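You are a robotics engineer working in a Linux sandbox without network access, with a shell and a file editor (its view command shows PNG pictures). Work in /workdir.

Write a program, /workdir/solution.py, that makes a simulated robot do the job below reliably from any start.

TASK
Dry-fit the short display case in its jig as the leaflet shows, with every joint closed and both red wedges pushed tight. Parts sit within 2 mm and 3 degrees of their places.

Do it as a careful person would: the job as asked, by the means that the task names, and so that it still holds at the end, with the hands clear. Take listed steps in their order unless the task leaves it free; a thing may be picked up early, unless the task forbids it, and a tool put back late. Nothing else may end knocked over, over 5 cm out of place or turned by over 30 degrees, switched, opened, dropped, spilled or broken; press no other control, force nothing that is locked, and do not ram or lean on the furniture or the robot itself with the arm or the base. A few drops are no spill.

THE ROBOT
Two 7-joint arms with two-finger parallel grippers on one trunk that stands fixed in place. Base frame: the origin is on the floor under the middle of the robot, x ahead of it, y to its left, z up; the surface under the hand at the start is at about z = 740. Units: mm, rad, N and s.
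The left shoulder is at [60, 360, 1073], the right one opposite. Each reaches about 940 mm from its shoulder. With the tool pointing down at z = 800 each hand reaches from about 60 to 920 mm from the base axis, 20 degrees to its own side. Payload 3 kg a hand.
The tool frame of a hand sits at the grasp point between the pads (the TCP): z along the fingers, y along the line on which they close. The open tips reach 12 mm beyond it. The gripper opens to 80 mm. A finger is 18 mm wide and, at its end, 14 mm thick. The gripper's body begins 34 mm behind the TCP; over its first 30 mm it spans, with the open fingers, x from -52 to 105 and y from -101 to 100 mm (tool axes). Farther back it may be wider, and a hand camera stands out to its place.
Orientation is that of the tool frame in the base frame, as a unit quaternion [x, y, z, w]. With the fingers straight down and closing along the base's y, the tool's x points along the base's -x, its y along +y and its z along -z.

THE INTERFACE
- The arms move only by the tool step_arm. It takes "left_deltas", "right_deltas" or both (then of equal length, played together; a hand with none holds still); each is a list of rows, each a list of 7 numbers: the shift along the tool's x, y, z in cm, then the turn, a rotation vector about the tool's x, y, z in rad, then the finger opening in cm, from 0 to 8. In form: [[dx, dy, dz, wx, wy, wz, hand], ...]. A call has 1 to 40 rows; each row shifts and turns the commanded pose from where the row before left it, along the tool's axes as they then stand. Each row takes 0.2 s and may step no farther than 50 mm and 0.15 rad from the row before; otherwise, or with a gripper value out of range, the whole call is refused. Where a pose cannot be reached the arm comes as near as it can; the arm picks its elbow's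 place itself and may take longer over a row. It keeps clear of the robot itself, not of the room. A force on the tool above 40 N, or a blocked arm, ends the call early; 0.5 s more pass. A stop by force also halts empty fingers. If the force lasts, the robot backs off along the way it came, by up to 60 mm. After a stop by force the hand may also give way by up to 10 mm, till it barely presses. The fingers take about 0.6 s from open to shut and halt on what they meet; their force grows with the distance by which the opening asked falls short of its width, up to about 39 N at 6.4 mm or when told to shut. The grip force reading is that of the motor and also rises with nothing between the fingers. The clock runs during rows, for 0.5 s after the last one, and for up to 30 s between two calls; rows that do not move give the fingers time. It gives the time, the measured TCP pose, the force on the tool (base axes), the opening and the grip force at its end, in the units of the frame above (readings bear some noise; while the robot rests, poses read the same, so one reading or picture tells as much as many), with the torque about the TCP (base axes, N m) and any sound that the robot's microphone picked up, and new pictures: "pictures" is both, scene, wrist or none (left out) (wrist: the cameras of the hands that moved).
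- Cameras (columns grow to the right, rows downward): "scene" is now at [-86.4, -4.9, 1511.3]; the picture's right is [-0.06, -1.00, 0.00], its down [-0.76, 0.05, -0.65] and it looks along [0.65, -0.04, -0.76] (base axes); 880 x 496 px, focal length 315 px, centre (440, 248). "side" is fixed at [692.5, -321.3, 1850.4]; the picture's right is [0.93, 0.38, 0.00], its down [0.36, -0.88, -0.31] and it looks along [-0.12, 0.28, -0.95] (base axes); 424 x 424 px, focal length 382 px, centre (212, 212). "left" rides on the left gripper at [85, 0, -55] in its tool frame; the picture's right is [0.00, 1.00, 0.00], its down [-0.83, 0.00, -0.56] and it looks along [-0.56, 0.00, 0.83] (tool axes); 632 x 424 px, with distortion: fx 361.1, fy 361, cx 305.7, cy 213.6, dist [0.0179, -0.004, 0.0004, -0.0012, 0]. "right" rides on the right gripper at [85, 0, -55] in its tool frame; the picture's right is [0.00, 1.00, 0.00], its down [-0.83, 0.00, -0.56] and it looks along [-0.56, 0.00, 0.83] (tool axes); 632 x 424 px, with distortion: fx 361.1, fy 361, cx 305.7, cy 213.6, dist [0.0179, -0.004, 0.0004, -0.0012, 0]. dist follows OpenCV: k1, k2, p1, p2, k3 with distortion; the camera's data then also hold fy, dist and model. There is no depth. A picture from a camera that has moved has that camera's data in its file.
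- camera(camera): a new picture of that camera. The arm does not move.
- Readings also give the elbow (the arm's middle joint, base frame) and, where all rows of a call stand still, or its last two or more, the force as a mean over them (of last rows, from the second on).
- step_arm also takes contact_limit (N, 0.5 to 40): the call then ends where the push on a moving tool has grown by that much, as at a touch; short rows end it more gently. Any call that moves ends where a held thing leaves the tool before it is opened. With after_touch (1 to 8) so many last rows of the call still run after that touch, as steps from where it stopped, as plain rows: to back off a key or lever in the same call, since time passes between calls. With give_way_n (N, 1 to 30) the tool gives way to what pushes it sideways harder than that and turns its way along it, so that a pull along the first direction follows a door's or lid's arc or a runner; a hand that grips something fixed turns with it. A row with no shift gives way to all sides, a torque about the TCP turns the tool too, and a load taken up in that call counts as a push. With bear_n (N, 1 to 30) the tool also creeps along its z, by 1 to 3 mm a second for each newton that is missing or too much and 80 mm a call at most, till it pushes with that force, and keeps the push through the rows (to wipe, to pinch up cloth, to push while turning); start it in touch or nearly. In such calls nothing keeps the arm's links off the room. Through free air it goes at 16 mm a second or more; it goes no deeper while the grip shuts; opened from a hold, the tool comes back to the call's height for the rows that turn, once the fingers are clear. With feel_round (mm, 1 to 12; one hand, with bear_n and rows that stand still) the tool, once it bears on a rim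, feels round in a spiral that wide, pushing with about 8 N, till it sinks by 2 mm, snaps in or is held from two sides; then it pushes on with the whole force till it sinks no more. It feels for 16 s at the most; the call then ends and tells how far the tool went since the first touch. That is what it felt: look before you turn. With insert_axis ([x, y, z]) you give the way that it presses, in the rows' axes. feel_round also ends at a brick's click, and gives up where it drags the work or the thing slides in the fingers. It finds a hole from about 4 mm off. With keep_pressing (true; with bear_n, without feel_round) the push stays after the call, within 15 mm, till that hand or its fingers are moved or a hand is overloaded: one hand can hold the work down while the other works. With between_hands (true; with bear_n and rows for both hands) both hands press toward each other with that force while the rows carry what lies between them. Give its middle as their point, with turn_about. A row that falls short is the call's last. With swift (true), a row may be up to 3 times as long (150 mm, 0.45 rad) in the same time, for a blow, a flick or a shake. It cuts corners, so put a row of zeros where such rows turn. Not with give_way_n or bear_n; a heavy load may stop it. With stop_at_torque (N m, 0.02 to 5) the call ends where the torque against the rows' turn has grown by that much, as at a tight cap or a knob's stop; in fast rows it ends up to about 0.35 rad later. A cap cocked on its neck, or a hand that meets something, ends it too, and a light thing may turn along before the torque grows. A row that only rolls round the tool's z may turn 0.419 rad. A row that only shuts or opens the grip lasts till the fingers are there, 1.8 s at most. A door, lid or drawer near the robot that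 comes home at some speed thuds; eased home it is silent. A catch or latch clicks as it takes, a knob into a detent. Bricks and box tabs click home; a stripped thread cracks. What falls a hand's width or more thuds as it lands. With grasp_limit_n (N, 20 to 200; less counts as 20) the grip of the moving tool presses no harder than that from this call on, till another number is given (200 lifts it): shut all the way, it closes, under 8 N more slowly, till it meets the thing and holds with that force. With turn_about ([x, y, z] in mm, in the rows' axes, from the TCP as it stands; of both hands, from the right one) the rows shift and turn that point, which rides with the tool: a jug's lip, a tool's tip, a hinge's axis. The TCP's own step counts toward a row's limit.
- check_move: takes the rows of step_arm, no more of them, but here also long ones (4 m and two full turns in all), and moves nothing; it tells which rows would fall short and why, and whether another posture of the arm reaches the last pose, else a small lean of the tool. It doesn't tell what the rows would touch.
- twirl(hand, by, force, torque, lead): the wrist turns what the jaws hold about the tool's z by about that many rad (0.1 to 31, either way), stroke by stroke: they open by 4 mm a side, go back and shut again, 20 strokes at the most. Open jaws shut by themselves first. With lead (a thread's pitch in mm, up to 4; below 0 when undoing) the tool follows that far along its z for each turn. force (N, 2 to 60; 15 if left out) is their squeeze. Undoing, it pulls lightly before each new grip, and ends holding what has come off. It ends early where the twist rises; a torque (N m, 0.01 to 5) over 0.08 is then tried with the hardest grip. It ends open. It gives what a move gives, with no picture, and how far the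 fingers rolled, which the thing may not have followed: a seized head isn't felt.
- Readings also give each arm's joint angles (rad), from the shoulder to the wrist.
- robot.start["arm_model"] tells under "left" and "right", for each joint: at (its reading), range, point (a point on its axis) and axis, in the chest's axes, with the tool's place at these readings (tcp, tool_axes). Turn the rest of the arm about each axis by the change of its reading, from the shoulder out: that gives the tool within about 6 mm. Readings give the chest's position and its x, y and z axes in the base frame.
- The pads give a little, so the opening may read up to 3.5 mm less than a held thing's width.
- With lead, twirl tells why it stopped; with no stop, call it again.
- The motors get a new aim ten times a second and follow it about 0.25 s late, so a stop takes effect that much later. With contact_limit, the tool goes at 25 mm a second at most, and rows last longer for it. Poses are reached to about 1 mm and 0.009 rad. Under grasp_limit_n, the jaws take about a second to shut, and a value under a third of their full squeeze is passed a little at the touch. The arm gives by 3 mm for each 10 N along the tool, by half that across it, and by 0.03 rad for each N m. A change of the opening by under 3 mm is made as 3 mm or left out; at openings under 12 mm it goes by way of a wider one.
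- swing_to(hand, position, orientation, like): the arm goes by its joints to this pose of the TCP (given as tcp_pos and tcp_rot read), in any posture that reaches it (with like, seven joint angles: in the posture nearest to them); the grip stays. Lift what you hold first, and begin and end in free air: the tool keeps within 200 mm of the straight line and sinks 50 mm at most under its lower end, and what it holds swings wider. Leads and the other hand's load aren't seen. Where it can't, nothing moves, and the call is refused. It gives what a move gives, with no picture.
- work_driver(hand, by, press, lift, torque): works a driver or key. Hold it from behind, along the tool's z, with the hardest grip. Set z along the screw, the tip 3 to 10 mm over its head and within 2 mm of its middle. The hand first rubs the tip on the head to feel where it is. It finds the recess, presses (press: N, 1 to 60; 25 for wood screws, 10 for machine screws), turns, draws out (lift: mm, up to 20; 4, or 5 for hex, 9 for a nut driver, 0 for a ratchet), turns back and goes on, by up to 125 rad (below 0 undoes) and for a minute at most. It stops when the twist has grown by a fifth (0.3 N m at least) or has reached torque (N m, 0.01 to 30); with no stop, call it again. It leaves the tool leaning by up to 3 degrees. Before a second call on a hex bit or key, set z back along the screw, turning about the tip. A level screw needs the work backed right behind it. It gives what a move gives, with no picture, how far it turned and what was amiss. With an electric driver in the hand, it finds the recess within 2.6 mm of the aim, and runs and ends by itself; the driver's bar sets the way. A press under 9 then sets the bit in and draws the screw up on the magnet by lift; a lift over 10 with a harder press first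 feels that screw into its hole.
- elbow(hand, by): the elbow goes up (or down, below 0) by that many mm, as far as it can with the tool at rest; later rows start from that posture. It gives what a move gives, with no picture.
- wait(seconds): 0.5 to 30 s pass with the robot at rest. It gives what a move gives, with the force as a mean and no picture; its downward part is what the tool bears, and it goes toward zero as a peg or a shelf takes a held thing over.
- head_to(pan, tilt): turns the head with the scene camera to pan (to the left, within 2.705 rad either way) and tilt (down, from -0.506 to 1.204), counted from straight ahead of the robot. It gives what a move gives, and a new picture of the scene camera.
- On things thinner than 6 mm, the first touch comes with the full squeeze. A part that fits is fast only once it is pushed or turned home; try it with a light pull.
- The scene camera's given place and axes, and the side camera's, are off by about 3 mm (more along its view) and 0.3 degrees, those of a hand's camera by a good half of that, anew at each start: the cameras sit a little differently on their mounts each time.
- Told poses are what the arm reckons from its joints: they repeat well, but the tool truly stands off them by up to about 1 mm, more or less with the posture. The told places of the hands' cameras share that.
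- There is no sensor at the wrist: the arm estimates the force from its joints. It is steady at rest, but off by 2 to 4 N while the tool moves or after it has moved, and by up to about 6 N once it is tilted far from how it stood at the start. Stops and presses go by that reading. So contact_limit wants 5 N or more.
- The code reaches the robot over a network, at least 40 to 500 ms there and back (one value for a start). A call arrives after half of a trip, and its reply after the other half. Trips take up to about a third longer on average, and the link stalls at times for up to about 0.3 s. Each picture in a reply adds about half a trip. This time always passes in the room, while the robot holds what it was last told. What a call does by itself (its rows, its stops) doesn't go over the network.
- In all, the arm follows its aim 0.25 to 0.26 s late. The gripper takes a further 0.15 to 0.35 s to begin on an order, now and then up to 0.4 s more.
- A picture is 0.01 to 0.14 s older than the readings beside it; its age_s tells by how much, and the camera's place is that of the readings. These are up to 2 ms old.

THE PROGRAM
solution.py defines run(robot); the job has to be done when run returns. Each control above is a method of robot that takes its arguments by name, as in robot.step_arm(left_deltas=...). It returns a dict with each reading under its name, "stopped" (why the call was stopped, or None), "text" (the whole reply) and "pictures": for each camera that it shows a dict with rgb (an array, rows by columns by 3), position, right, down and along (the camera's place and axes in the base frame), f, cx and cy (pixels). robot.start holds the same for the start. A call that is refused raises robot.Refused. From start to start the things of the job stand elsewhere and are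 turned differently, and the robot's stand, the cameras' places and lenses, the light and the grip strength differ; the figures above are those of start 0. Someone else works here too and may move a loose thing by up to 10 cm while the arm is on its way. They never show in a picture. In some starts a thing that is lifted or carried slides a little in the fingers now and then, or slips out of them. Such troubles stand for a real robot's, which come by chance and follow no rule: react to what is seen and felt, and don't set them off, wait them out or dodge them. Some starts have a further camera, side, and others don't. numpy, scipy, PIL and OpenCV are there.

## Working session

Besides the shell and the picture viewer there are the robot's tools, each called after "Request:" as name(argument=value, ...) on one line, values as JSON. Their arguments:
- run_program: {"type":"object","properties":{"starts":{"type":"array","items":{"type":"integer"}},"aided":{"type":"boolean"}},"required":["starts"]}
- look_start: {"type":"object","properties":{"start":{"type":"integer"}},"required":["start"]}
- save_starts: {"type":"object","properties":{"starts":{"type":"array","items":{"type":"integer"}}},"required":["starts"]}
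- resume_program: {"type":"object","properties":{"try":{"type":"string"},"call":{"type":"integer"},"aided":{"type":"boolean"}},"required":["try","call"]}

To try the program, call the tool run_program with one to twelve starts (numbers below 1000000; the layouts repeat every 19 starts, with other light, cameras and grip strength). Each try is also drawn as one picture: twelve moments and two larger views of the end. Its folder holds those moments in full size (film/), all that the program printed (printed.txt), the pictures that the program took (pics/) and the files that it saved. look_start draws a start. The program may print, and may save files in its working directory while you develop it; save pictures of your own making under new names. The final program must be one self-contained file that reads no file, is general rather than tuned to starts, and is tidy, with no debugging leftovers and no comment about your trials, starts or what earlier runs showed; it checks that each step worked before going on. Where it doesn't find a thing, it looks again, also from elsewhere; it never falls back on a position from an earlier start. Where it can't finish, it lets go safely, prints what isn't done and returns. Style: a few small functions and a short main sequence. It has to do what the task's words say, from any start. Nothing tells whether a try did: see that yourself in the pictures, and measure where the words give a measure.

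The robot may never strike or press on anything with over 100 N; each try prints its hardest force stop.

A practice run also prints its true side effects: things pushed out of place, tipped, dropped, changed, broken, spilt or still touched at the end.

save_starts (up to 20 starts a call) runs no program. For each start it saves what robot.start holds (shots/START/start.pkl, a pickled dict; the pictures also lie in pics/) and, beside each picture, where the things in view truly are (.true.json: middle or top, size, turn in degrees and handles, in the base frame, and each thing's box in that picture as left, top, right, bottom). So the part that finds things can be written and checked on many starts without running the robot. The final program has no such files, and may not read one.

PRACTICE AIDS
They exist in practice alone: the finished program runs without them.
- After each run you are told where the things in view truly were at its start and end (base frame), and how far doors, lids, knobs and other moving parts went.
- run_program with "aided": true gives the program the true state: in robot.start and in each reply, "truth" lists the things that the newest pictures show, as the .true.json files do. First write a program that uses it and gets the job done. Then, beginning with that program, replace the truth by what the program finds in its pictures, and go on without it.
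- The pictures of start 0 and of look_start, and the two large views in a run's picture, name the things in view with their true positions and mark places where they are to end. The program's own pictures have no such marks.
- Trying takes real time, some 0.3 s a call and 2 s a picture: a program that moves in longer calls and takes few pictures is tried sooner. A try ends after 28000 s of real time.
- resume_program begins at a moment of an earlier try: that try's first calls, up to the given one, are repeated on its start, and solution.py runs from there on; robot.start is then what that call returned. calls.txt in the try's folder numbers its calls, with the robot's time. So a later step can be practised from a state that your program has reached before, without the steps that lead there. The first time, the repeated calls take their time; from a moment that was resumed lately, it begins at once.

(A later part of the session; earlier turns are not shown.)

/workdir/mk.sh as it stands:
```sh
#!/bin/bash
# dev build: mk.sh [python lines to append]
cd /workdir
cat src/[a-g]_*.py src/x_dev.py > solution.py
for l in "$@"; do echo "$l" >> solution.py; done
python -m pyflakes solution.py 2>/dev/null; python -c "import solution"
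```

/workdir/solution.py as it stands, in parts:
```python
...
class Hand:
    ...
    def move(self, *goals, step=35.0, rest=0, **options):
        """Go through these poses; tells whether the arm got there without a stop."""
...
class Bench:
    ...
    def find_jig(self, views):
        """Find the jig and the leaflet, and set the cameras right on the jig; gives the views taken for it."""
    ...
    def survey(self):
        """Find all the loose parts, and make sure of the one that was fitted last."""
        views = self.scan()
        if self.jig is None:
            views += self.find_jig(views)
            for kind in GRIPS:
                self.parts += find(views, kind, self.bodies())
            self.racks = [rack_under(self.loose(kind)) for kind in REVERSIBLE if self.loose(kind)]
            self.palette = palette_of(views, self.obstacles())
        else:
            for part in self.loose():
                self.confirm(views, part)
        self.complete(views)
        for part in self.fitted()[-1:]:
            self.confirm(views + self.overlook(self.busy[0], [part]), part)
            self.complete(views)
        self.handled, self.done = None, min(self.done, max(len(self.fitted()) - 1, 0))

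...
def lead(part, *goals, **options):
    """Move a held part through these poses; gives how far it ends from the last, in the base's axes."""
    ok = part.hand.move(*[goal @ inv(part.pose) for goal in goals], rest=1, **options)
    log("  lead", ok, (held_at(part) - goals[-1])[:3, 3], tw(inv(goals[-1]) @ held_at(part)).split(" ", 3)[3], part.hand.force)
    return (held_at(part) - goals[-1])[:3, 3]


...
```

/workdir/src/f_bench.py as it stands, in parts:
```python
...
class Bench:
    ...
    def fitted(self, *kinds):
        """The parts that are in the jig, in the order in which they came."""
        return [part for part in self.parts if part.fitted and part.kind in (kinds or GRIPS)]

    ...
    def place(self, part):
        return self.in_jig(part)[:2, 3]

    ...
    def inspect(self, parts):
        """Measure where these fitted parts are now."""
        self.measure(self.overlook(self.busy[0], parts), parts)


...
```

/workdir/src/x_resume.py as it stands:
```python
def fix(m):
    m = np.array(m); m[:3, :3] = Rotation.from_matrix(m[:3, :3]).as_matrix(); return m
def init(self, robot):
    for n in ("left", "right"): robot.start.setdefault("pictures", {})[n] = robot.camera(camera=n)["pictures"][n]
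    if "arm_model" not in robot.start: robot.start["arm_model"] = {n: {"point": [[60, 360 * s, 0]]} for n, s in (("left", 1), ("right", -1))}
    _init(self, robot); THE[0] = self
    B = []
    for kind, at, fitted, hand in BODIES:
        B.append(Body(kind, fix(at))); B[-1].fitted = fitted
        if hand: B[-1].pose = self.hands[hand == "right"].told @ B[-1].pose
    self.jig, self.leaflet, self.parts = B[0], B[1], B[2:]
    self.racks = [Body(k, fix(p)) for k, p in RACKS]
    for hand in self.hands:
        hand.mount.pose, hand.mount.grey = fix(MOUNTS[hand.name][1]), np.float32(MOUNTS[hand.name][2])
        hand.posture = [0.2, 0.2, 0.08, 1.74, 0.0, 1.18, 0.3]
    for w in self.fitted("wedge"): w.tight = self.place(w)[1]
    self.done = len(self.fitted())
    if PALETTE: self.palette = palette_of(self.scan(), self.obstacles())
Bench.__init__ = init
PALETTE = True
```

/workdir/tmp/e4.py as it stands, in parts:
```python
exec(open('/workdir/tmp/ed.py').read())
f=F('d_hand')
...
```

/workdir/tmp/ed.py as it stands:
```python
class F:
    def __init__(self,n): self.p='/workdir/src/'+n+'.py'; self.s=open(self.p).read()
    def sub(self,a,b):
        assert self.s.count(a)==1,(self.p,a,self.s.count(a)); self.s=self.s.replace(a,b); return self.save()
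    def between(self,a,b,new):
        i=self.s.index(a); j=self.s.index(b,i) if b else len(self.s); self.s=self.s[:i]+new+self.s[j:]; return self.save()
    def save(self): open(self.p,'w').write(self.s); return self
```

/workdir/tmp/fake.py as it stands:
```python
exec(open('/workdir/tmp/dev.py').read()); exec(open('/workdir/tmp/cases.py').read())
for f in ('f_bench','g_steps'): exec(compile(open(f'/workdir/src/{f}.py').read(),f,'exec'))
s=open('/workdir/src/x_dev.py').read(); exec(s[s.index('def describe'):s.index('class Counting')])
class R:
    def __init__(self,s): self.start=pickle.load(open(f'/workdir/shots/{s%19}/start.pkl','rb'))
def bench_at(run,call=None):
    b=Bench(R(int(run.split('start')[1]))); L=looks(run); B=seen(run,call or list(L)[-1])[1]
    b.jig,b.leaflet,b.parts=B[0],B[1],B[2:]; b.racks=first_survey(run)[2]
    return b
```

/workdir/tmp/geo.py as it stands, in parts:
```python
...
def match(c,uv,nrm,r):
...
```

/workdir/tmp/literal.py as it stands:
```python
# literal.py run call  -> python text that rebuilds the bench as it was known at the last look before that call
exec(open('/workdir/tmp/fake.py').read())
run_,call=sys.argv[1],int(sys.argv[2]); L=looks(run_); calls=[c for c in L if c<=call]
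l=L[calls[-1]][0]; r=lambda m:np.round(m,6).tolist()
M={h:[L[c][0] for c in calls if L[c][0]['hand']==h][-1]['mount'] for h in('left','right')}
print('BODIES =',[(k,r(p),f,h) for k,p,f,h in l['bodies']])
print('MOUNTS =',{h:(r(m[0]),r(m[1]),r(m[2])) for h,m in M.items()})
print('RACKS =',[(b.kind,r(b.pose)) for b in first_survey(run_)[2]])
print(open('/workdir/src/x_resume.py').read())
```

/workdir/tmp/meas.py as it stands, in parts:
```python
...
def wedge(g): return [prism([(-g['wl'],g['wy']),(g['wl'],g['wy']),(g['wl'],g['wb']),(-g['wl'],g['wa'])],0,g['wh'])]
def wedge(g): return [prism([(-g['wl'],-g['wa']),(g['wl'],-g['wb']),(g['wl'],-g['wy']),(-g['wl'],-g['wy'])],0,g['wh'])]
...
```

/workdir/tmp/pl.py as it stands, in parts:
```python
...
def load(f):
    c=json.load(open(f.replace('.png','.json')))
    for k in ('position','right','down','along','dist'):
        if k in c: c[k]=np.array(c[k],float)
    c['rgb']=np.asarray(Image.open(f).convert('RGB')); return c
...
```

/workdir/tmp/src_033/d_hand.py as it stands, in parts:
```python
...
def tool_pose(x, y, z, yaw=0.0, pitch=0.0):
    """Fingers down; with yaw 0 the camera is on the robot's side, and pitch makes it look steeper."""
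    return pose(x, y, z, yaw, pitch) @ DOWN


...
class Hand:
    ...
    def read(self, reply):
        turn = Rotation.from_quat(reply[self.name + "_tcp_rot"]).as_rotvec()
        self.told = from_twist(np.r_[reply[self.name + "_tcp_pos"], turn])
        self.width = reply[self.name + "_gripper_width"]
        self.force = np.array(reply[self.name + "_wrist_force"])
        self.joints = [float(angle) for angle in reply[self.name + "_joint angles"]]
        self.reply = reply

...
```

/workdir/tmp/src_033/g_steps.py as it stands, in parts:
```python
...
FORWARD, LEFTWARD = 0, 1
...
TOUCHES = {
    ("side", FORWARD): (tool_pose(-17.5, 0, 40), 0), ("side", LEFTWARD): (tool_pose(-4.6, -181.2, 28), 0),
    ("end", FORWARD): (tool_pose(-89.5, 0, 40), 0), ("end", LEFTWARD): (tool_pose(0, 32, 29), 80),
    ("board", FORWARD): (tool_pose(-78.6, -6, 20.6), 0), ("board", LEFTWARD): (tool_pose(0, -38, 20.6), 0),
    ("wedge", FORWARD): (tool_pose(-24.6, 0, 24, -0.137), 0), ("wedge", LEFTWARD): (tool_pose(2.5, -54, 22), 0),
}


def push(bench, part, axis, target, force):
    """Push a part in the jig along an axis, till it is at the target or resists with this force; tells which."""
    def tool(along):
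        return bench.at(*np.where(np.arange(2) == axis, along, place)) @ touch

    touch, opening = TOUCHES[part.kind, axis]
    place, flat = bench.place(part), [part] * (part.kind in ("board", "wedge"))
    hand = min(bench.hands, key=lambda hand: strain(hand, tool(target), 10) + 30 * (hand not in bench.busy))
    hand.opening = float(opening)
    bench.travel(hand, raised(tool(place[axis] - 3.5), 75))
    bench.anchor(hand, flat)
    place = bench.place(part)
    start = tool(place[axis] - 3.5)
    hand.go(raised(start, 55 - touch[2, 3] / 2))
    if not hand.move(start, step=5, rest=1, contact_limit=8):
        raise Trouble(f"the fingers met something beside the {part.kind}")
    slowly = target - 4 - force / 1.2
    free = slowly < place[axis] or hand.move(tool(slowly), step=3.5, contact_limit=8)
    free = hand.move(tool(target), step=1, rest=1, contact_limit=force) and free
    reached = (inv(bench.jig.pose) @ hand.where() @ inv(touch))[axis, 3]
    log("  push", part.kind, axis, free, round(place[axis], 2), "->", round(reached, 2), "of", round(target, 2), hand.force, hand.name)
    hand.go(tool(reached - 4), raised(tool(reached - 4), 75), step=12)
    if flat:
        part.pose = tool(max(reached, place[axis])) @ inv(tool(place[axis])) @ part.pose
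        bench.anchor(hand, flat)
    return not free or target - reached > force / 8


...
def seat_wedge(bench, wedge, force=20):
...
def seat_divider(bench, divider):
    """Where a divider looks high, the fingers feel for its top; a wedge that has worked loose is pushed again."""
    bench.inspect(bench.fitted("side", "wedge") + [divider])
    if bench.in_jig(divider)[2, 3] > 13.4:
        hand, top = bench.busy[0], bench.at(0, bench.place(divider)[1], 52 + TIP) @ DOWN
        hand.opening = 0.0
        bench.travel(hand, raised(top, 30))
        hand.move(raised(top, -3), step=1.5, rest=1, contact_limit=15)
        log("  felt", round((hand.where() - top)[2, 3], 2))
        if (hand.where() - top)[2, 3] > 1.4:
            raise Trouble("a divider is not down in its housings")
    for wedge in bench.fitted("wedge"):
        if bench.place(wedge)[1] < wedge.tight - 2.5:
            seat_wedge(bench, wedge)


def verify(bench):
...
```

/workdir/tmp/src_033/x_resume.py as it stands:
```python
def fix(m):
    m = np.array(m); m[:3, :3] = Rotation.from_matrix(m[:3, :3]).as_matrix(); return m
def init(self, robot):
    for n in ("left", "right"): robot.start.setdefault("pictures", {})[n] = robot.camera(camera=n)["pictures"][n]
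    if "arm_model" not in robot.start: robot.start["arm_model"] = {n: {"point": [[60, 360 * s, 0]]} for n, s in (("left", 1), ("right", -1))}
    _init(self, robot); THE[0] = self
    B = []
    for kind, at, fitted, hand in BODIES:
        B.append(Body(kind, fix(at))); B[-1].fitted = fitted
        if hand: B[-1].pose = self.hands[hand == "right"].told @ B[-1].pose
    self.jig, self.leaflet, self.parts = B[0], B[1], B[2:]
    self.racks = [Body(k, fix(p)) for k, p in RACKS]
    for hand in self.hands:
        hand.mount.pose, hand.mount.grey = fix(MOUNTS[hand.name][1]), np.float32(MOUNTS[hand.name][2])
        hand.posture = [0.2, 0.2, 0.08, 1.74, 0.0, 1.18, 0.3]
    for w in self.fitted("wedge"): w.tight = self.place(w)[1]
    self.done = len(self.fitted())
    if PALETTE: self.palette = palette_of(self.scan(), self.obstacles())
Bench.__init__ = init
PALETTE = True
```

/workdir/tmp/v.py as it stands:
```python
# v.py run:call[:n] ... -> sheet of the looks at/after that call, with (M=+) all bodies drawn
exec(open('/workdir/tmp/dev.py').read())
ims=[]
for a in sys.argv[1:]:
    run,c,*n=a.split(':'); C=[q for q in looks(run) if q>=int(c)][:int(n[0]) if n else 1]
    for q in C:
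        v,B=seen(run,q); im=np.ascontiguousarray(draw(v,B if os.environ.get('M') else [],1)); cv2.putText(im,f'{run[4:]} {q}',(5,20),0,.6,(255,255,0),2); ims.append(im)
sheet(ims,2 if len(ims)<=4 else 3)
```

```bash
cd /workdir; head -3 runs/033_start70/calls.txt | cut -c1-400; sed -n '476,480p' runs/033_start70/calls.txt | cut -c1-300; python - <<'E'
import pickle,numpy as np
s=pickle.load(open('/workdir/shots/0/start.pkl','rb'))
for n in ('left','right'):
    m=s['arm_model'][n]
    for k,v in m.items(): print(n,k,np.round(v,3).tolist())
E
grep -c "out of reach" runs/0{26,33}_*/log.txt | tr '\n' ' '; grep -h "unwind\|unwound" runs/033_start7[02]/log.txt | cut -c1-160 | head -20
```

```text
1 2.5 s step_arm
2 6.5 s step_arm
3 6.5 s camera
476 1147.4 s step_arm
477 1149.8 s step_arm
478 1150.0 s camera
479 1152.4 s step_arm
480 1156.8 s step_arm
left at [0.233, 0.225, 0.076, 1.738, -0.018, 1.179, 0.314]
left range [[-2.862, 2.862], [-1.728, 1.728], [-2.862, 2.862], [0.105, 3.037], [-2.862, 2.862], [-0.576, 3.124], [-3.648, 2.077]]
left point [[60.0, 360.0, 0.0], [60.0, 360.0, 0.0], [128.6, 343.7, 308.0], [205.2, 319.1, 289.7], [573.2, 201.2, 219.4], [573.2, 201.2, 219.4], [656.9, 174.0, 112.4]]
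left axis [[0.0, 0.0, -1.0], [0.231, 0.973, 0.0], [-0.217, 0.052, -0.975], [0.302, 0.953, -0.017], [-0.879, 0.286, 0.382], [0.309, 0.951, 0.0], [-0.0, -0.0, 1.0]]
runs/026_start44/log.txt:0 runs/026_start45/log.txt:0 runs/026_start46/log.txt:0 runs/026_start47/log.txt:0 runs/026_start48/log.txt:0 runs/026_start49/log.txt:0 runs/026_start50/log.txt:0 runs/026_start51/log.txt:1 runs/026_start52/log.txt:0 runs/026_start53/log.txt:0 runs/026_start54/log.txt:0 runs/026_start55/log.txt:0 runs/033_start68/log.txt:0 runs/033_start69/log.txt:0 runs/033_start70/log.txt:2 runs/033_start71/log.txt:0 runs/033_start72/log.txt:2 runs/033_start73/log.txt:0 runs/033_start74/log.txt:0 runs/033_start75/log.txt:0 runs/033_start76/log.txt:0 runs/033_start77/log.txt:0 runs/033_start78/log.txt:0 runs/033_start79/log.txt:0 c370   unwind left [ 1.76  0.87 -2.36  2.59  0.6   1.31 -0.99] [ 379.2  519.7 1080.4]
c371   unwound [-0.46 -0.6  -0.    2.62 -0.    1.12 -0.46] [ 380.1  520.4 1080.1] None
c405   unwind left [-2.56  0.97  2.27  2.57 -0.69  1.38  0.15] [ 381.2  520.7 1079. ]
c406   unwound [-0.46 -0.6   0.    2.62 -0.    1.12 -0.46] [ 380.   519.9 1079.9] None
c860   unwind left [ 1.94  0.76 -2.49  2.6   0.46  1.23 -0.87] [ 380.4  520.3 1079.4]
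c861   unwound [-0.46 -0.6  -0.    2.63 -0.    1.12 -0.47] [ 380.3  520.1 1079.5] None
c239   unwind left [ 1.77  0.87 -2.36  2.59  0.59  1.31 -0.98] [ 379.7  519.6 1079.2]
c240   unwound [-0.19 -0.63 -0.25  2.62 -0.16  1.13 -0.33] [ 379.8  519.9 1080.1] None
c472   unwind right [-2.54  0.99  2.27  2.57 -0.7   1.4   0.16] [ 380.1 -520.1 1080.7]
c473   unwound [-0.18 -0.62 -0.25  2.62 -0.17  1.13 -0.32] [ 380.3 -519.9 1079.9] None
c516   unwind left [ 1.83  0.84 -2.4   2.6   0.55  1.28 -0.94] [ 379.   519.  1080.2]
c517   unwound [-0.18 -0.62 -0.26  2.62 -0.16  1.14 -0.32] [ 379.8  519.8 1080.1] None
c601   unwind right [-2.55  0.99  2.27  2.57 -0.71  1.4   0.16] [ 379.9 -520.1 1079.9]
c602   unwound [-0.18 -0.62 -0.26  2.62 -0.16  1.14 -0.32] [ 380.3 -519.6 1080.1] None
c650   unwind left [-2.65  0.89  2.34  2.58 -0.62  1.33  0.08] [ 380.6  520.4 1080.1]
c651   unwound [-0.19 -0.63 -0.25  2.63 -0.16  1.13 -0.32] [ 379.7  520.  1079.9] None
c882   unwind left [-2.54  1.    2.27  2.57 -0.72  1.41  0.17] [ 379.1  520.3 1079.9]
c883   unwound [-0.19 -0.62 -0.25  2.62 -0.16  1.13 -0.33] [ 380.4  520.4 1079.9] None
c992   unwind left [ 2.    0.73 -2.54  2.61  0.41  1.21 -0.83] [ 380.7  520.5 1080.1]
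c993   unwound [-0.18 -0.62 -0.25  2.62 -0.16  1.13 -0.33] [ 380.1  520.  1080.1] NoneTraceback (most recent call last):
  File "<stdin>", line 5, in <module>
    return _wrapfunc(a, 'round', decimals=decimals, out=out)
    return _wrapit(obj, method, *args, **kwds)
    result = getattr(arr, method)(*args, **kwds)
numpy._core._exceptions._UFuncOutputCastingError: Cannot cast ufunc 'multiply' output from dtype('float64') to dtype('bool') with casting rule 'same_kind'
```

```bash
cd /workdir; ./mk.sh "TRIES=4"; python tmp/literal.py 033_start78 710 >> solution.py; python -c "import solution"; grep -n "^c70[5-9]\|^c71[0-1]" runs/033_start78/log.txt | cut -c1-150; sed -n '704,712p' runs/033_start78/calls.txt
```

```text
358:c706   hunted divider [633.16 -54.85 788.93] 23400
359:c706   fallen divider (632.10,-34.99,788.80 yaw -70.51 tilt -17.76,54.22) 0.73
360:c706   settled (632.10,-34.99,788.37 yaw -70.51 tilt -17.76,54.22)
361:c710 == 17 the dividers t = 1785.9
704 1759.2 s camera
705 1762.9 s step_arm
706 1763.2 s camera
707 1783.1 s step_arm
708 1783.4 s camera
709 1785.9 s step_arm
710 1786.1 s camera
711 1788.2 s step_arm
712 1788.4 s camera
```

Request:
resume_program(try="033_start78", call=710)

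```text
start 78: the program ran to its end; ended at 3070 s after 464 calls; force stops 0; side effects: none; picture: runs/034_start78/film.png
truly, at the start (base frame, mm): grooved cherry side middle [792.0, 79.0, 766.0], turned -89.0 degrees; grooved cherry side middle [841.0, 48.0, 766.0], turned 92.0 degrees; cherry end piece middle [703.0, 310.0, 766.0], turned 74.0 degrees; red wedge middle [911.0, -172.0, 752.0], turned -53.0 degrees; cherry end piece middle [645.0, -189.0, 766.0], turned -87.0 degrees; red wedge middle [719.0, -397.0, 752.0], turned 123.0 degrees; walnut back board middle [584.0, 552.0, 759.0], turned -92.0 degrees; walnut back board middle [582.0, 474.0, 759.0], turned -92.0 degrees; walnut back board middle [579.0, 396.0, 759.0], turned -92.0 degrees; walnut back board middle [759.0, 546.0, 759.0], turned -92.0 degrees; walnut back board middle [757.0, 468.0, 759.0], turned -92.0 degrees; walnut back board middle [754.0, 390.0, 759.0], turned -92.0 degrees; short maple divider middle [537.0, -233.0, 769.0], turned -91.0 degrees; short maple divider middle [536.0, -263.0, 769.0], turned -91.0 degrees; short maple divider middle [536.0, -293.0, 769.0], turned -91.0 degrees; short maple divider middle [535.0, -323.0, 769.0], turned -91.0 degrees
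truly, at the end (base frame, mm): grooved cherry side middle [712.0, 60.0, 778.0], turned -90.0 degrees; grooved cherry side middle [568.0, 59.0, 778.0], turned 90.0 degrees; cherry end piece middle [640.0, 213.0, 778.0], turned 90.0 degrees; red wedge middle [539.0, -24.0, 764.0], turned -90.0 degrees; cherry end piece middle [640.0, -93.0, 778.0], turned -90.0 degrees; red wedge middle [539.0, 175.0, 764.0], turned -90.0 degrees; walnut back board middle [640.0, -12.0, 761.0], turned -89.0 degrees; walnut back board middle [640.0, 83.0, 761.0], turned -89.0 degrees; walnut back board middle [640.0, 179.0, 761.0], turned -89.0 degrees; walnut back board middle [640.0, -60.0, 761.0], turned -89.0 degrees; walnut back board middle [640.0, 36.0, 761.0], turned -89.0 degrees; walnut back board middle [640.0, 131.0, 761.0], turned -89.0 degrees; short maple divider middle [641.0, 168.0, 784.0], turned -90.0 degrees; short maple divider middle [641.0, 132.0, 784.0], turned -90.0 degrees; short maple divider middle [641.0, 96.0, 784.0], turned -90.0 degrees; short maple divider middle [641.0, 60.0, 784.0], turned -90.0 degrees
Trouble: the divider was not between the fingers.
Trouble: a divider does not go into its housings.
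Trouble: the fingers met something beside the end.
Trouble: the fingers met something beside the end.
Trouble: the fingers met something beside the end.
Trouble: the fingers met something beside the end.
Not done: closing the joints
```

```bash
cd /workdir; cut -c1-170 runs/034_start78/log.txt | grep -v "anchor\|lead\|measured\|unw" | head -60
```

```text
c54   still there? divider False (632.10,-34.99,788.37 yaw -70.51 tilt -17.76,54.22) 0.71 4.0
c54   hunted divider [630.84 -55.01 789.53] 8237
c54   seek divider [630.84 -55.01]
c66   hunted divider [633.03 -55.02 788.77] 23800
c66   fallen divider (632.08,-35.11,788.76 yaw -70.58 tilt -17.75,54.22) 0.73
c66   settled (632.08,-35.11,788.36 yaw -70.58 tilt -17.75,54.22)
c70 == 17 the dividers t = 1985.0
c76   felt -0.62
c76 == 18 the dividers t = 2015.2
c76 rescue divider face 3 -1
c79 sight divider left 30 (f3 x-71 z16 p0 t0 o50 yaw 4) (630.95,-35.38,789.07 yaw -70.58 tilt -17.76,54.22) 0.87 moved [-1.30 0.30 0.26 -0.00 0.10 0.00]
c83   gripped 0.0 [ 1.2  1.9 -0.7] [-0.00 0.20 -0.52 0.26 0.04 0.22]
c84 TROUBLE the divider was not between the fingers []
c110   still there? divider False (630.95,-35.38,789.07 yaw -70.58 tilt -17.76,54.22) 0.43 12.9
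c110   hunted divider [634.65 -62.87 787.47] 10834
c110   seek divider [634.65 -62.87]
c122   hunted divider [635.05 -61.94 788.62] 24105
c122   fallen divider (633.80,-42.13,789.04 yaw 94.99 tilt 17.14,-54.67) 0.79
c122   settled (633.80,-42.13,787.29 yaw 94.99 tilt 17.14,-54.67)
c126   still there? divider True (633.95,-11.19,766.20 yaw 0.25 tilt 0.07,-0.23) 0.85 6.0
c126 == 17 the dividers t = 2184.5
c135   STOP stopped in row 20 (right hand): the force on the tool changed by as much as was asked; the commanded pose now  [-0.1 -2.7  2. ] [542.9 123.  773.4]
c135   push wedge 1 False 111.39 -> 117.01 of 126 [-0.1 -2.7  2. ] right
c142   push wedge 1 True -89.3 -> -81.1 of -74 [ -2.5 -17.6   6.2] right
c144 == 18 the dividers t = 2244.2
c144 rescue divider face 1 1
c147 sight divider left 45 (f1 x66 z15 p10 t-0 o50 yaw 4) (635.51,-41.12,787.10 yaw 94.92 tilt 17.09,-54.69) 0.62 moved [-1.76 -0.36 -0.87 -0.02 0.42 0.05]
c151   gripped 38.7 [-1.6  2.1 -1.3] [0.28 -0.21 1.06 0.14 0.01 0.10]
c155   offered 0.7 [0.70 0.14 -1.25 0.82 0.60 0.17]
c159   gripped 5.3 [ 1.7 -0.4  2.9] [0.05 -0.77 -0.07 0.12 0.16 -0.28]
c161 put aside divider (599.15,-185.40,740.00 yaw 150.50 tilt 0.00,0.00)
c166   gauge 0.83 [-0.03 0.03 -0.04 -0.00 0.01 0.00] (-56.17,0.03,30.68 yaw 0.00 tilt -0.15,-0.00)
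c166   slid? 1.0 [1.03 0.01 -1.77 0.00 -1.42 0.00]
c173 sight divider right 2 (f0 x0 z34 p0 t-0 o14 yaw -29) (597.70,-184.29,740.18 yaw 150.51 tilt 0.00,-0.02) 0.9 moved [1.81 -0.25 0.18 -0.02 -0.00 0.00]
c177   gripped 5.1 [1.  0.1 4.3] [-0.73 -0.27 -0.32 -0.01 -0.11 0.05]
c180   gauge 1.0 [-0.78 0.06 -0.27 0.14 0.05 -0.05] (0.06,-0.03,34.04 yaw -0.05 tilt 0.17,0.14)
c185   divider retry
c187   gauge 0.96 [0.53 -0.08 -0.12 -0.07 0.01 0.01] (0.59,0.04,34.46 yaw -0.04 tilt 0.18,0.06)
c192   divider retry
c194   gauge 0.97 [-0.14 -0.07 -0.19 -0.06 0.02 -0.01] (0.48,0.21,35.28 yaw -0.05 tilt 0.20,0.00)
c199   divider retry
c201   gauge 0.85 [0.31 -0.10 -0.11 -0.07 0.01 0.04] (0.80,0.14,35.06 yaw -0.01 tilt 0.21,-0.07)
c201   slid? 1.0 [-0.58 -0.11 -1.83 -0.04 3.24 0.06]
c201 TROUBLE a divider does not go into its housings [('divider', '(638.21,-49.02,816.04 yaw 1.57 tilt -3.33,0.61)', 5.1)]
c201 put aside divider (638.21,-149.02,740.00 yaw 1.57 tilt 0.00,0.00)
c203   gauge 1.0 [-0.07 0.01 0.05 0.04 -0.02 -0.02] (1.81,0.09,33.31 yaw -0.00 tilt 3.42,-0.00)
c237   still there? divider True (634.52,-14.37,764.98 yaw 2.09 tilt 0.06,-0.02) 0.96 4.1
c237 == 17 the dividers t = 2453.8
c241 == 18 the dividers t = 2459.0
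c243 sight divider right 1 (f0 x0 z34 p0 t0 o14 yaw 2) (639.54,-149.51,740.97 yaw 1.74 tilt -0.02,0.04) 0.75 moved [0.22 -0.06 0.12 0.04 0.02 0.04]
c247   gripped 5.1 [2.  1.5 2.7] [-0.01 -1.06 0.37 0.04 0.33 -0.09]
c250   gauge 1.0 [-0.04 0.05 -0.11 0.17 0.02 -0.06] (-0.21,-0.05,33.53 yaw -0.06 tilt -0.31,0.17)
c253   set down high 1.56
c255   gauge 1.0 [-0.18 -0.27 -0.28 -0.01 0.04 -0.02] (-0.38,-0.01,34.78 yaw -0.08 tilt -0.27,0.17)
c272   STOP stopped in row 11 (right hand): the force on the tool changed by as much as was asked; the commanded pose now  [ 1.3 -0.6  2.3] [542.3 121.8 773.7]
c272   push wedge 1 False 115.05 -> 115.93 of 126 [ 1.3 -0.6  2.3] right
c279   STOP stopped in row 11 (right hand): the force on the tool changed by as much as was asked; the commanded pose now  [ 1.2 -1.1  2.9] [543.5 -77.4 773. ]
c279   push wedge 1 False -83.3 -> -82.47 of -74 [ 1.2 -1.1  2.9] right
c289   STOP stopped in row 4 (right hand): the force on the tool changed by as much as was asked; the commanded pose now l [2.  0.7 3.7] [640.8 -64.5 815.5]
c289 TROUBLE the fingers met something beside the end []
```

```bash
cd /workdir; cut -c1-150 runs/034_start78/log.txt | grep  "measured\|felt\|STOP\|gripped" | awk '{n=substr($1,2)+0} n<=290' | head -64; python tmp/v.py 034_start78:79:1 034_start78:112:1 034_start78:124:1 034_start78:147:1 034_start78:239:1 034_start78:283:1
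```

```text
c74   measured side (72.99,0.75,-0.39 yaw -90.06 tilt 0.09,0.55) 0.77
c74   measured side (-71.35,0.54,0.41 yaw 89.97 tilt 0.10,0.10) 0.89
c74   measured wedge (-100.54,114.57,-1.05 yaw -90.06 tilt 0.30,0.27) 0.97
c74   measured wedge (-100.59,-85.49,-0.91 yaw -90.02 tilt -0.24,0.46) 1.0
c74   measured divider (-5.74,-70.87,14.08 yaw 0.26 tilt 0.05,-0.23) 0.8
c76   felt -0.62
c83   gripped 0.0 [ 1.2  1.9 -0.7] [-0.00 0.20 -0.52 0.26 0.04 0.22]
c130   measured side (72.96,0.04,-0.48 yaw -89.99 tilt -0.03,0.51) 0.78
c130   measured side (-71.79,-4.05,0.51 yaw 89.95 tilt 0.16,0.12) 0.85
c130   measured wedge (-101.03,111.37,-1.03 yaw -90.09 tilt 0.29,0.24) 1.0
c130   measured wedge (-101.14,-89.04,-0.99 yaw -90.05 tilt -0.25,0.47) 1.0
c130   measured divider (-5.17,-74.06,12.87 yaw 2.10 tilt 0.04,-0.02) 0.73
c132   measured wedge (-100.53,111.39,-0.39 yaw -90.04 tilt 0.18,0.36) 0.86
c135   STOP stopped in row 20 (right hand): the force on the tool changed by as much as was asked; the commanded pose now  [-0.1 -2.7  2. ] [542.9 123
c137   measured wedge (-100.17,116.26,-0.31 yaw -90.19 tilt 0.22,0.39) 0.91
c139   measured wedge (-100.64,-89.30,-0.97 yaw -89.81 tilt -0.28,0.42) 0.95
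c144   measured wedge (-99.89,-82.55,-1.00 yaw -89.66 tilt -0.31,0.48) 0.98
c151   gripped 38.7 [-1.6  2.1 -1.3] [0.28 -0.21 1.06 0.14 0.01 0.10]
c159   gripped 5.3 [ 1.7 -0.4  2.9] [0.05 -0.77 -0.07 0.12 0.16 -0.28]
c177   gripped 5.1 [1.  0.1 4.3] [-0.73 -0.27 -0.32 -0.01 -0.11 0.05]
c241   measured side (72.87,0.92,-0.76 yaw -90.04 tilt -0.01,0.49) 0.8
c241   measured side (-71.35,-0.12,0.79 yaw 89.98 tilt 0.12,0.09) 0.88
c241   measured wedge (-100.41,116.15,-0.59 yaw -90.08 tilt 0.26,0.39) 0.97
c241   measured wedge (-100.55,-82.86,-1.10 yaw -90.16 tilt -0.36,0.49) 0.99
c241   measured divider (-10.38,-70.57,12.99 yaw 0.29 tilt 0.04,-0.12) 0.76
c247   gripped 5.1 [2.  1.5 2.7] [-0.01 -1.06 0.37 0.04 0.33 -0.09]
c267   measured side (72.98,1.10,-0.98 yaw -90.05 tilt -0.01,0.51) 0.79
c267   measured side (-71.59,0.47,0.76 yaw 89.98 tilt 0.12,0.33) 0.88
c267   measured wedge (-100.39,116.05,-0.81 yaw -90.03 tilt 0.34,0.40) 0.96
c267   measured wedge (-100.66,-83.30,-1.23 yaw -90.09 tilt -0.39,0.48) 1.0
c267   measured divider (0.89,-106.94,11.80 yaw 0.38 tilt -0.09,0.10) 0.87
c269   measured wedge (-100.02,115.05,-0.55 yaw -90.02 tilt 0.30,0.47) 0.95
c272   STOP stopped in row 11 (right hand): the force on the tool changed by as much as was asked; the commanded pose now  [ 1.3 -0.6  2.3] [542.3 121
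c274   measured wedge (-100.08,115.26,-0.48 yaw -89.98 tilt 0.33,0.52) 0.98
c276   measured wedge (-99.72,-83.30,-0.88 yaw -89.55 tilt -0.54,0.55) 0.94
c279   STOP stopped in row 11 (right hand): the force on the tool changed by as much as was asked; the commanded pose now  [ 1.2 -1.1  2.9] [543.5 -77
c281   measured wedge (-99.95,-82.26,-0.53 yaw -89.60 tilt -0.66,0.62) 0.88
c285   measured side (73.27,0.23,-0.84 yaw -90.07 tilt 0.06,0.63) 0.76
c285   measured end (0.78,153.20,-0.46 yaw -0.10 tilt 0.06,0.34) 0.97
c285   measured end (0.29,-152.65,-0.16 yaw 179.86 tilt 0.10,0.22) 0.96
c285   measured side (-71.53,0.16,0.63 yaw 89.94 tilt 0.34,0.16) 0.91
c285   measured wedge (-100.16,115.42,-0.53 yaw -90.07 tilt 0.38,0.50) 0.96
c285   measured wedge (-100.26,-83.67,-0.50 yaw -90.04 tilt -0.66,0.62) 1.0
c285   measured divider (-5.42,107.03,13.86 yaw 0.20 tilt -0.23,0.10) 0.96
c285   measured divider (0.91,71.68,12.25 yaw 0.14 tilt -0.06,-0.24) 0.97
c285   measured divider (-0.03,35.72,11.75 yaw 0.03 tilt -0.13,-0.40) 0.79
c285   measured divider (1.09,-0.18,15.12 yaw 0.08 tilt -0.01,-0.08) 0.95
c285   measured divider (0.76,-35.79,13.08 yaw 0.15 tilt -0.08,0.16) 0.86
c285   measured divider (-10.11,-71.62,12.92 yaw 0.12 tilt 0.11,0.19) 0.85
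c285   measured divider (-0.34,-107.91,11.99 yaw 0.08 tilt -0.12,0.14) 0.96
c289   STOP stopped in row 4 (right hand): the force on the tool changed by as much as was asked; the commanded pose now l [2.  0.7 3.7] [640.8 -64.5 Traceback (most recent call last):
  File "/workdir/tmp/v.py", line 5, in <module>
    run,c,*n=a.split(':'); C=[q for q in looks(run) if q>=int(c)][:int(n[0]) if n else 1]
                                         ~~~~~^^^^^
  File "<string>", line 59, in looks
AssertionError: (170, 167)
```

```bash
cd /workdir; python - <<'E'
exec(open('tmp/ed.py').read())
f=F('g_steps')
f.sub('''    ("wedge", FORWARD): (tool_pose(-24.6, 0, 24, -0.137), 0), ("wedge", LEFTWARD): (tool_pose(2.5, -54, 22), 0),
}
''','''    ("wedge", FORWARD): (tool_pose(-24.6, 0, 24, -0.137), 0), ("wedge", LEFTWARD): (tool_pose(2.5, -54, 22), 0),
}
BESIDE_DIVIDERS = tool_pose(0, 4.5, 43), 25
''')
f.sub('''    touch, opening = TOUCHES[part.kind, axis]
''','''    cramped = (part.kind, axis) == ("end", LEFTWARD) and bench.fitted("divider")
    touch, opening = BESIDE_DIVIDERS if cramped else TOUCHES[part.kind, axis]
''')
f.sub('''        if bench.place(wedge)[1] < wedge.tight - 2.5:
            seat_wedge(bench, wedge)
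''','''        if bench.place(wedge)[1] < wedge.tight - 2.5:
            seat_wedge(bench, wedge)
            bench.inspect(bench.fitted("side", "end", "wedge"))
''')
E
grep -h "push\|felt" runs/026_start4[4-7]/log.txt | cut -c1-110 | head -40
```

```text
c81   push side 1 True -2.61 -> 1.07 of 4 [ 1.2 -8.5  1.4] left
c105   push board 1 True 85.78 -> 119.5 of 120.25 [-0.2 -0.4 -1. ] left
c112   push board 1 True 118.44 -> 119.89 of 120.25 [ 0.9 -1.4 -0.2] left
c120   push board 0 True -11.72 -> 1.06 of 3.5 [-4.6 -0.1 -0.1] left
c143   push board 0 False -15.16 -> 1.07 of 3.5 [-1.2 -1.  -0.7] left
c166   push board 0 True -17.64 -> 1.34 of 3.5 [-4.9 -0.3 -1.1] left
c194   push board 0 True -12.87 -> 1.5 of 3.5 [-6.2  1.1  1.1] left
c217   push board 0 True -17.63 -> 1.19 of 3.5 [-5.4 -0.4  0.5] left
c240   push board 0 True -16.11 -> 1.19 of 3.5 [-3.8  1.3  0.9] left
c305   push end 1 False -151.41 -> -152.42 of -143 [-1.3 -1.8  1.5] right
c329   push wedge 0 True -134.87 -> -101.19 of -101.09 [-1.6 -0.6  0.4] right
c337   push wedge 1 False 18.12 -> 115.67 of 126 [-0.6 -4.5  2.7] right
c363   push wedge 1 False -176.26 -> -82.8 of -74 [-0.9 -4.3  0.9] right
c499   push wedge 1 False -85.23 -> -82.93 of -74 [-0.3 -3.9  1.9] right
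c572   push wedge 1 False 114.02 -> 115.81 of 126 [-1.3 -4.4  2. ] right
c579   push wedge 1 False -84.85 -> -83.11 of -74 [ 1.7 -4.5 -0.7] right
c81   push side 1 True -2.48 -> 1.3 of 4 [ 1.2 -6.1  1.3] left
c105   push board 1 True 86.39 -> 120.08 of 120.4 [-0.5 -1.9  1. ] left
c113   push board 0 True -13.34 -> 1.86 of 3.5 [-4.2  0.3 -0.4] left
c136   push board 0 True -17.35 -> 2.03 of 3.5 [-6.7 -1.7 -0.6] left
c159   push board 0 True -16.7 -> 1.57 of 3.5 [-6.  -2.6  1.8] left
c182   push board 0 True -16.13 -> 1.81 of 3.5 [-4.5 -2.  -0.4] left
c205   push board 0 True -16.02 -> 1.63 of 3.5 [-4.7 -2.6  0.7] left
c228   push board 0 True -14.87 -> 1.94 of 3.5 [-5.5 -0.9 -0.2] left
c281   push end 1 True -151.34 -> -150.77 of -143 [ -2.  -19.1  -4.1] left
c306   push wedge 0 True -136.48 -> -100.13 of -100.05 [-0.8  0.5 -0.9] right
c314   push wedge 1 False 16.65 -> 116.99 of 126 [-0.1 -3.7  0.5] right
c335   push wedge 1 False -175.86 -> -81.85 of -74 [-0.2 -5.5  0.5] right
c432   push wedge 1 True -85.02 -> -81.21 of -74 [  1.6 -19.2  -0.3] left
c489   push wedge 1 True -84.21 -> -81.36 of -74 [  1.  -17.2  -3.5] left
c519   push wedge 1 False 114.2 -> 117.26 of 126 [ 0.4 -2.7  0.2] right
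c526   push wedge 1 True -83.83 -> -80.4 of -74 [ -1.8 -16.2   2.3] right
c106   push side 1 True -2.16 -> 0.7 of 4 [ 1.1 -8.3  3.4] left
c130   push board 1 True 86.39 -> 120.2 of 120.15 [ 0.3 -0.4  0.6] left
c138   push board 0 True -11.62 -> 1.26 of 3.5 [-7.   1.4  2.5] left
c161   push board 0 True -15.72 -> 1.02 of 3.5 [-8.3  1.3  2. ] left
c184   push board 0 True -20.13 -> 1.48 of 3.5 [-7.   1.7  0. ] left
c212   push board 0 True -14.94 -> 1.1 of 3.5 [-5.8 -1.3  1. ] left
c235   push board 0 True -16.86 -> 1.54 of 3.5 [-5.6 -1.7  2. ] left
c258   push board 0 True -15.83 -> 1.58 of 3.5 [-5.5  1.8  2.9] left
```

View /workdir/runs/026_start45/film.png

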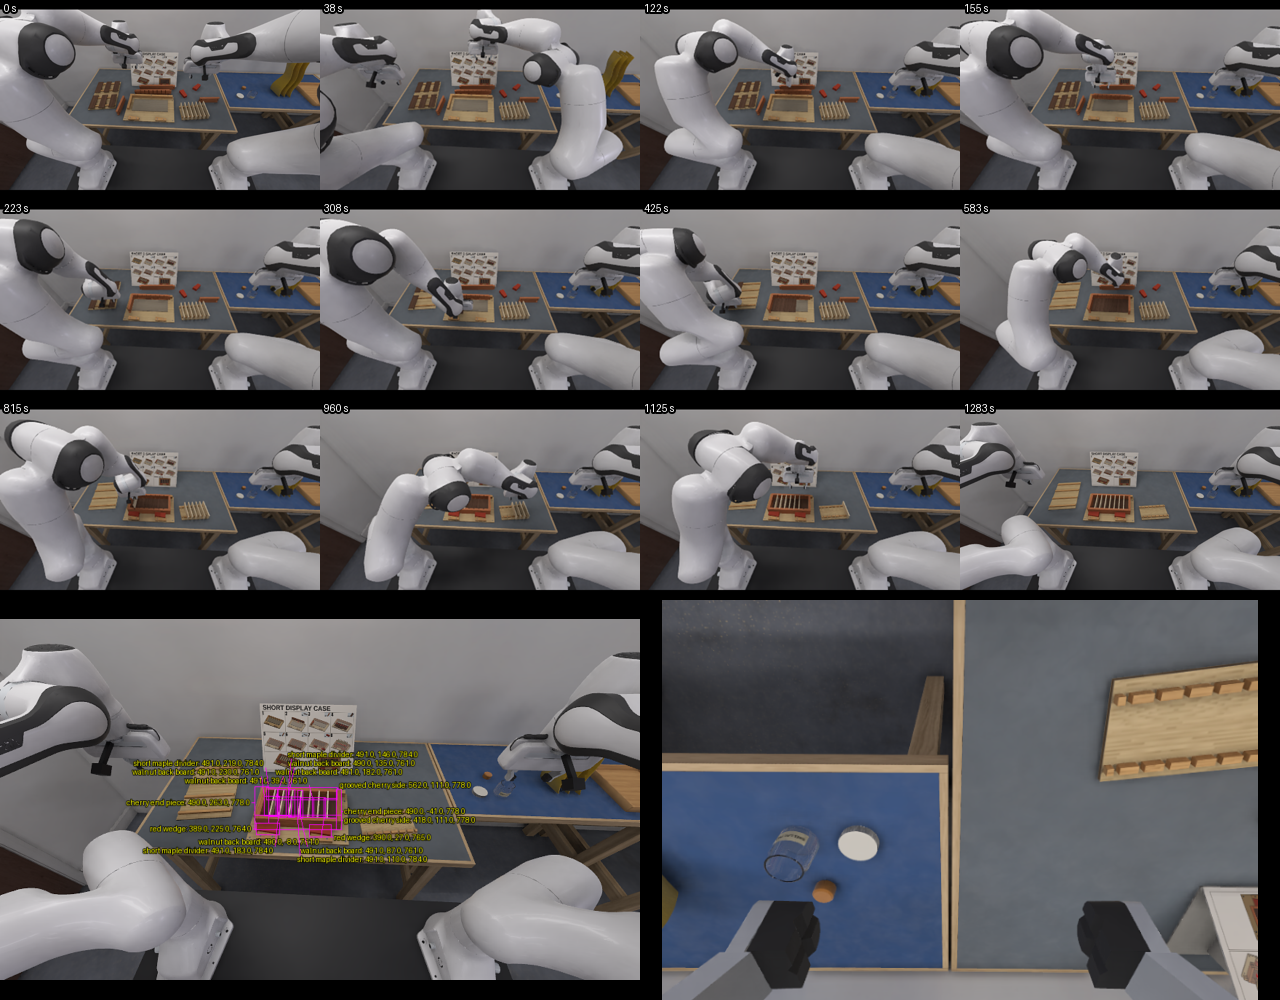

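```bash
cd /workdir; python - <<'E'
exec(open('tmp/ed.py').read())
f=F('f_bench')
f.sub('''        if self.jig is None:
            views += self.find_jig(views)''','''        if self.palette is None:
            views += self.find_jig(views)''')
E
cat > tidy.py <<'E'
# builds the final solution.py from src/[a-g]_*.py without the development lines
import glob, re, ast, sys
s = ''.join(open(f).read() for f in sorted(glob.glob('/workdir/src/[a-g]_*.py')))
s = s.replace('ok = part.hand.move(', 'part.hand.move(')
s = ''.join(l for l in s.splitlines(True) if not re.match(r'\s*(log\(|if .*: log\(|else: log\()', l))
s = re.sub(r'\n+(# -{20,})', r'\n\n\n\1', s)
open(sys.argv[1], 'w').write(s)
tree = ast.parse(s)
used = {n.id for n in ast.walk(tree) if isinstance(n, ast.Name) and isinstance(n.ctx, ast.Load)} | {n.attr for n in ast.walk(tree) if isinstance(n, ast.Attribute) and isinstance(n.ctx, ast.Load)}
for n in ast.walk(tree):
    if isinstance(n, (ast.FunctionDef, ast.ClassDef)) and n.name not in used and not n.name.startswith('__'): print('unused def', n.name)
    if isinstance(n, ast.alias) and (n.asname or n.name) not in used: print('unused import', n.name)
    if isinstance(n, ast.Name) and isinstance(n.ctx, ast.Store) and n.id not in used and n.id != '_': print('unused name', n.id, n.lineno)
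    if isinstance(n, ast.Attribute) and isinstance(n.ctx, ast.Store) and n.attr not in used: print('unused attr', n.attr, n.lineno)
    if isinstance(n, ast.FunctionDef):
        loads = {m.id for m in ast.walk(n) if isinstance(m, ast.Name) and isinstance(m.ctx, ast.Load)}
        for m in ast.walk(n):
            if isinstance(m, ast.Name) and isinstance(m.ctx, ast.Store) and m.id not in loads and m.id != '_': print('unused local', n.name, m.id)
        for a in n.args.args:
            if a.arg not in loads and a.arg != 'self': print('unused arg', n.name, a.arg)
        if n.end_lineno - n.lineno > 21: print('long', n.name, n.end_lineno - n.lineno + 1)
for i, l in enumerate(s.splitlines(), 1):
    if len(l) > 120: print('wide', i, l)
    if re.search(r'\b(show|tw|describe)\(|(?<!np\.)\blog\(', l): print('dev', i, l)
print(len(s.splitlines()), 'lines')
E
python tidy.py tmp/final.py
```

```text
long hunt 26
unused local drag cost
long push 26
unused def run
wide 165     "divider rack": Shape([box(-65, 65, -106, 106, 0, 9)] + [box(x - 5, x + 5, -103, 103, 9, 20) for x in (-47, 47)], 2),
wide 1079             options += [Touch(hand, at, ahead, slack, cost + leaning * abs(lean) + strain(hand, at, 8)) for hand in hands]
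wide 1091                  if gap(part.shape, at, others) > least and clearance(np.r_[at[:2, 3], TABLE - 15][None], area[None]) < 0]
wide 1231         return self.photograph(hand, [at for at in poses if room(80, at, [self.leaflet]) > 9 and abs(hand.roll(at)) < 2.8])
wide 1443     ways = [way for way in rescue_holds(part.kind, way.face) if half_taken(part.kind, way)] if way.face else holds(part.kind)
wide 1450     put_aside(bench, part, next((at for at in places if plan(bench.hands, [Body(part.kind, at)], ways, None, others, easy)),
wide 1467     sags = [giver.where() @ pose(pitch=pitch) @ part.pose for pitch in (0, -0.05, 0.05, -0.1, 0.1, -0.17, 0.17, -0.25, 0.25)]
wide 1557     move = None if astray else rearrangement(bench.hands, parts, goal, bench.obstacles() + bench.frame_to_come(), bench.area())
wide 1833     for part, place in zip(bench.fitted("side") + bench.fitted("end"), ((72.5, 0.6), (-71.5, 0.6), (0.6, 152.5), (0.6, -151.4))):
1876 lines
```

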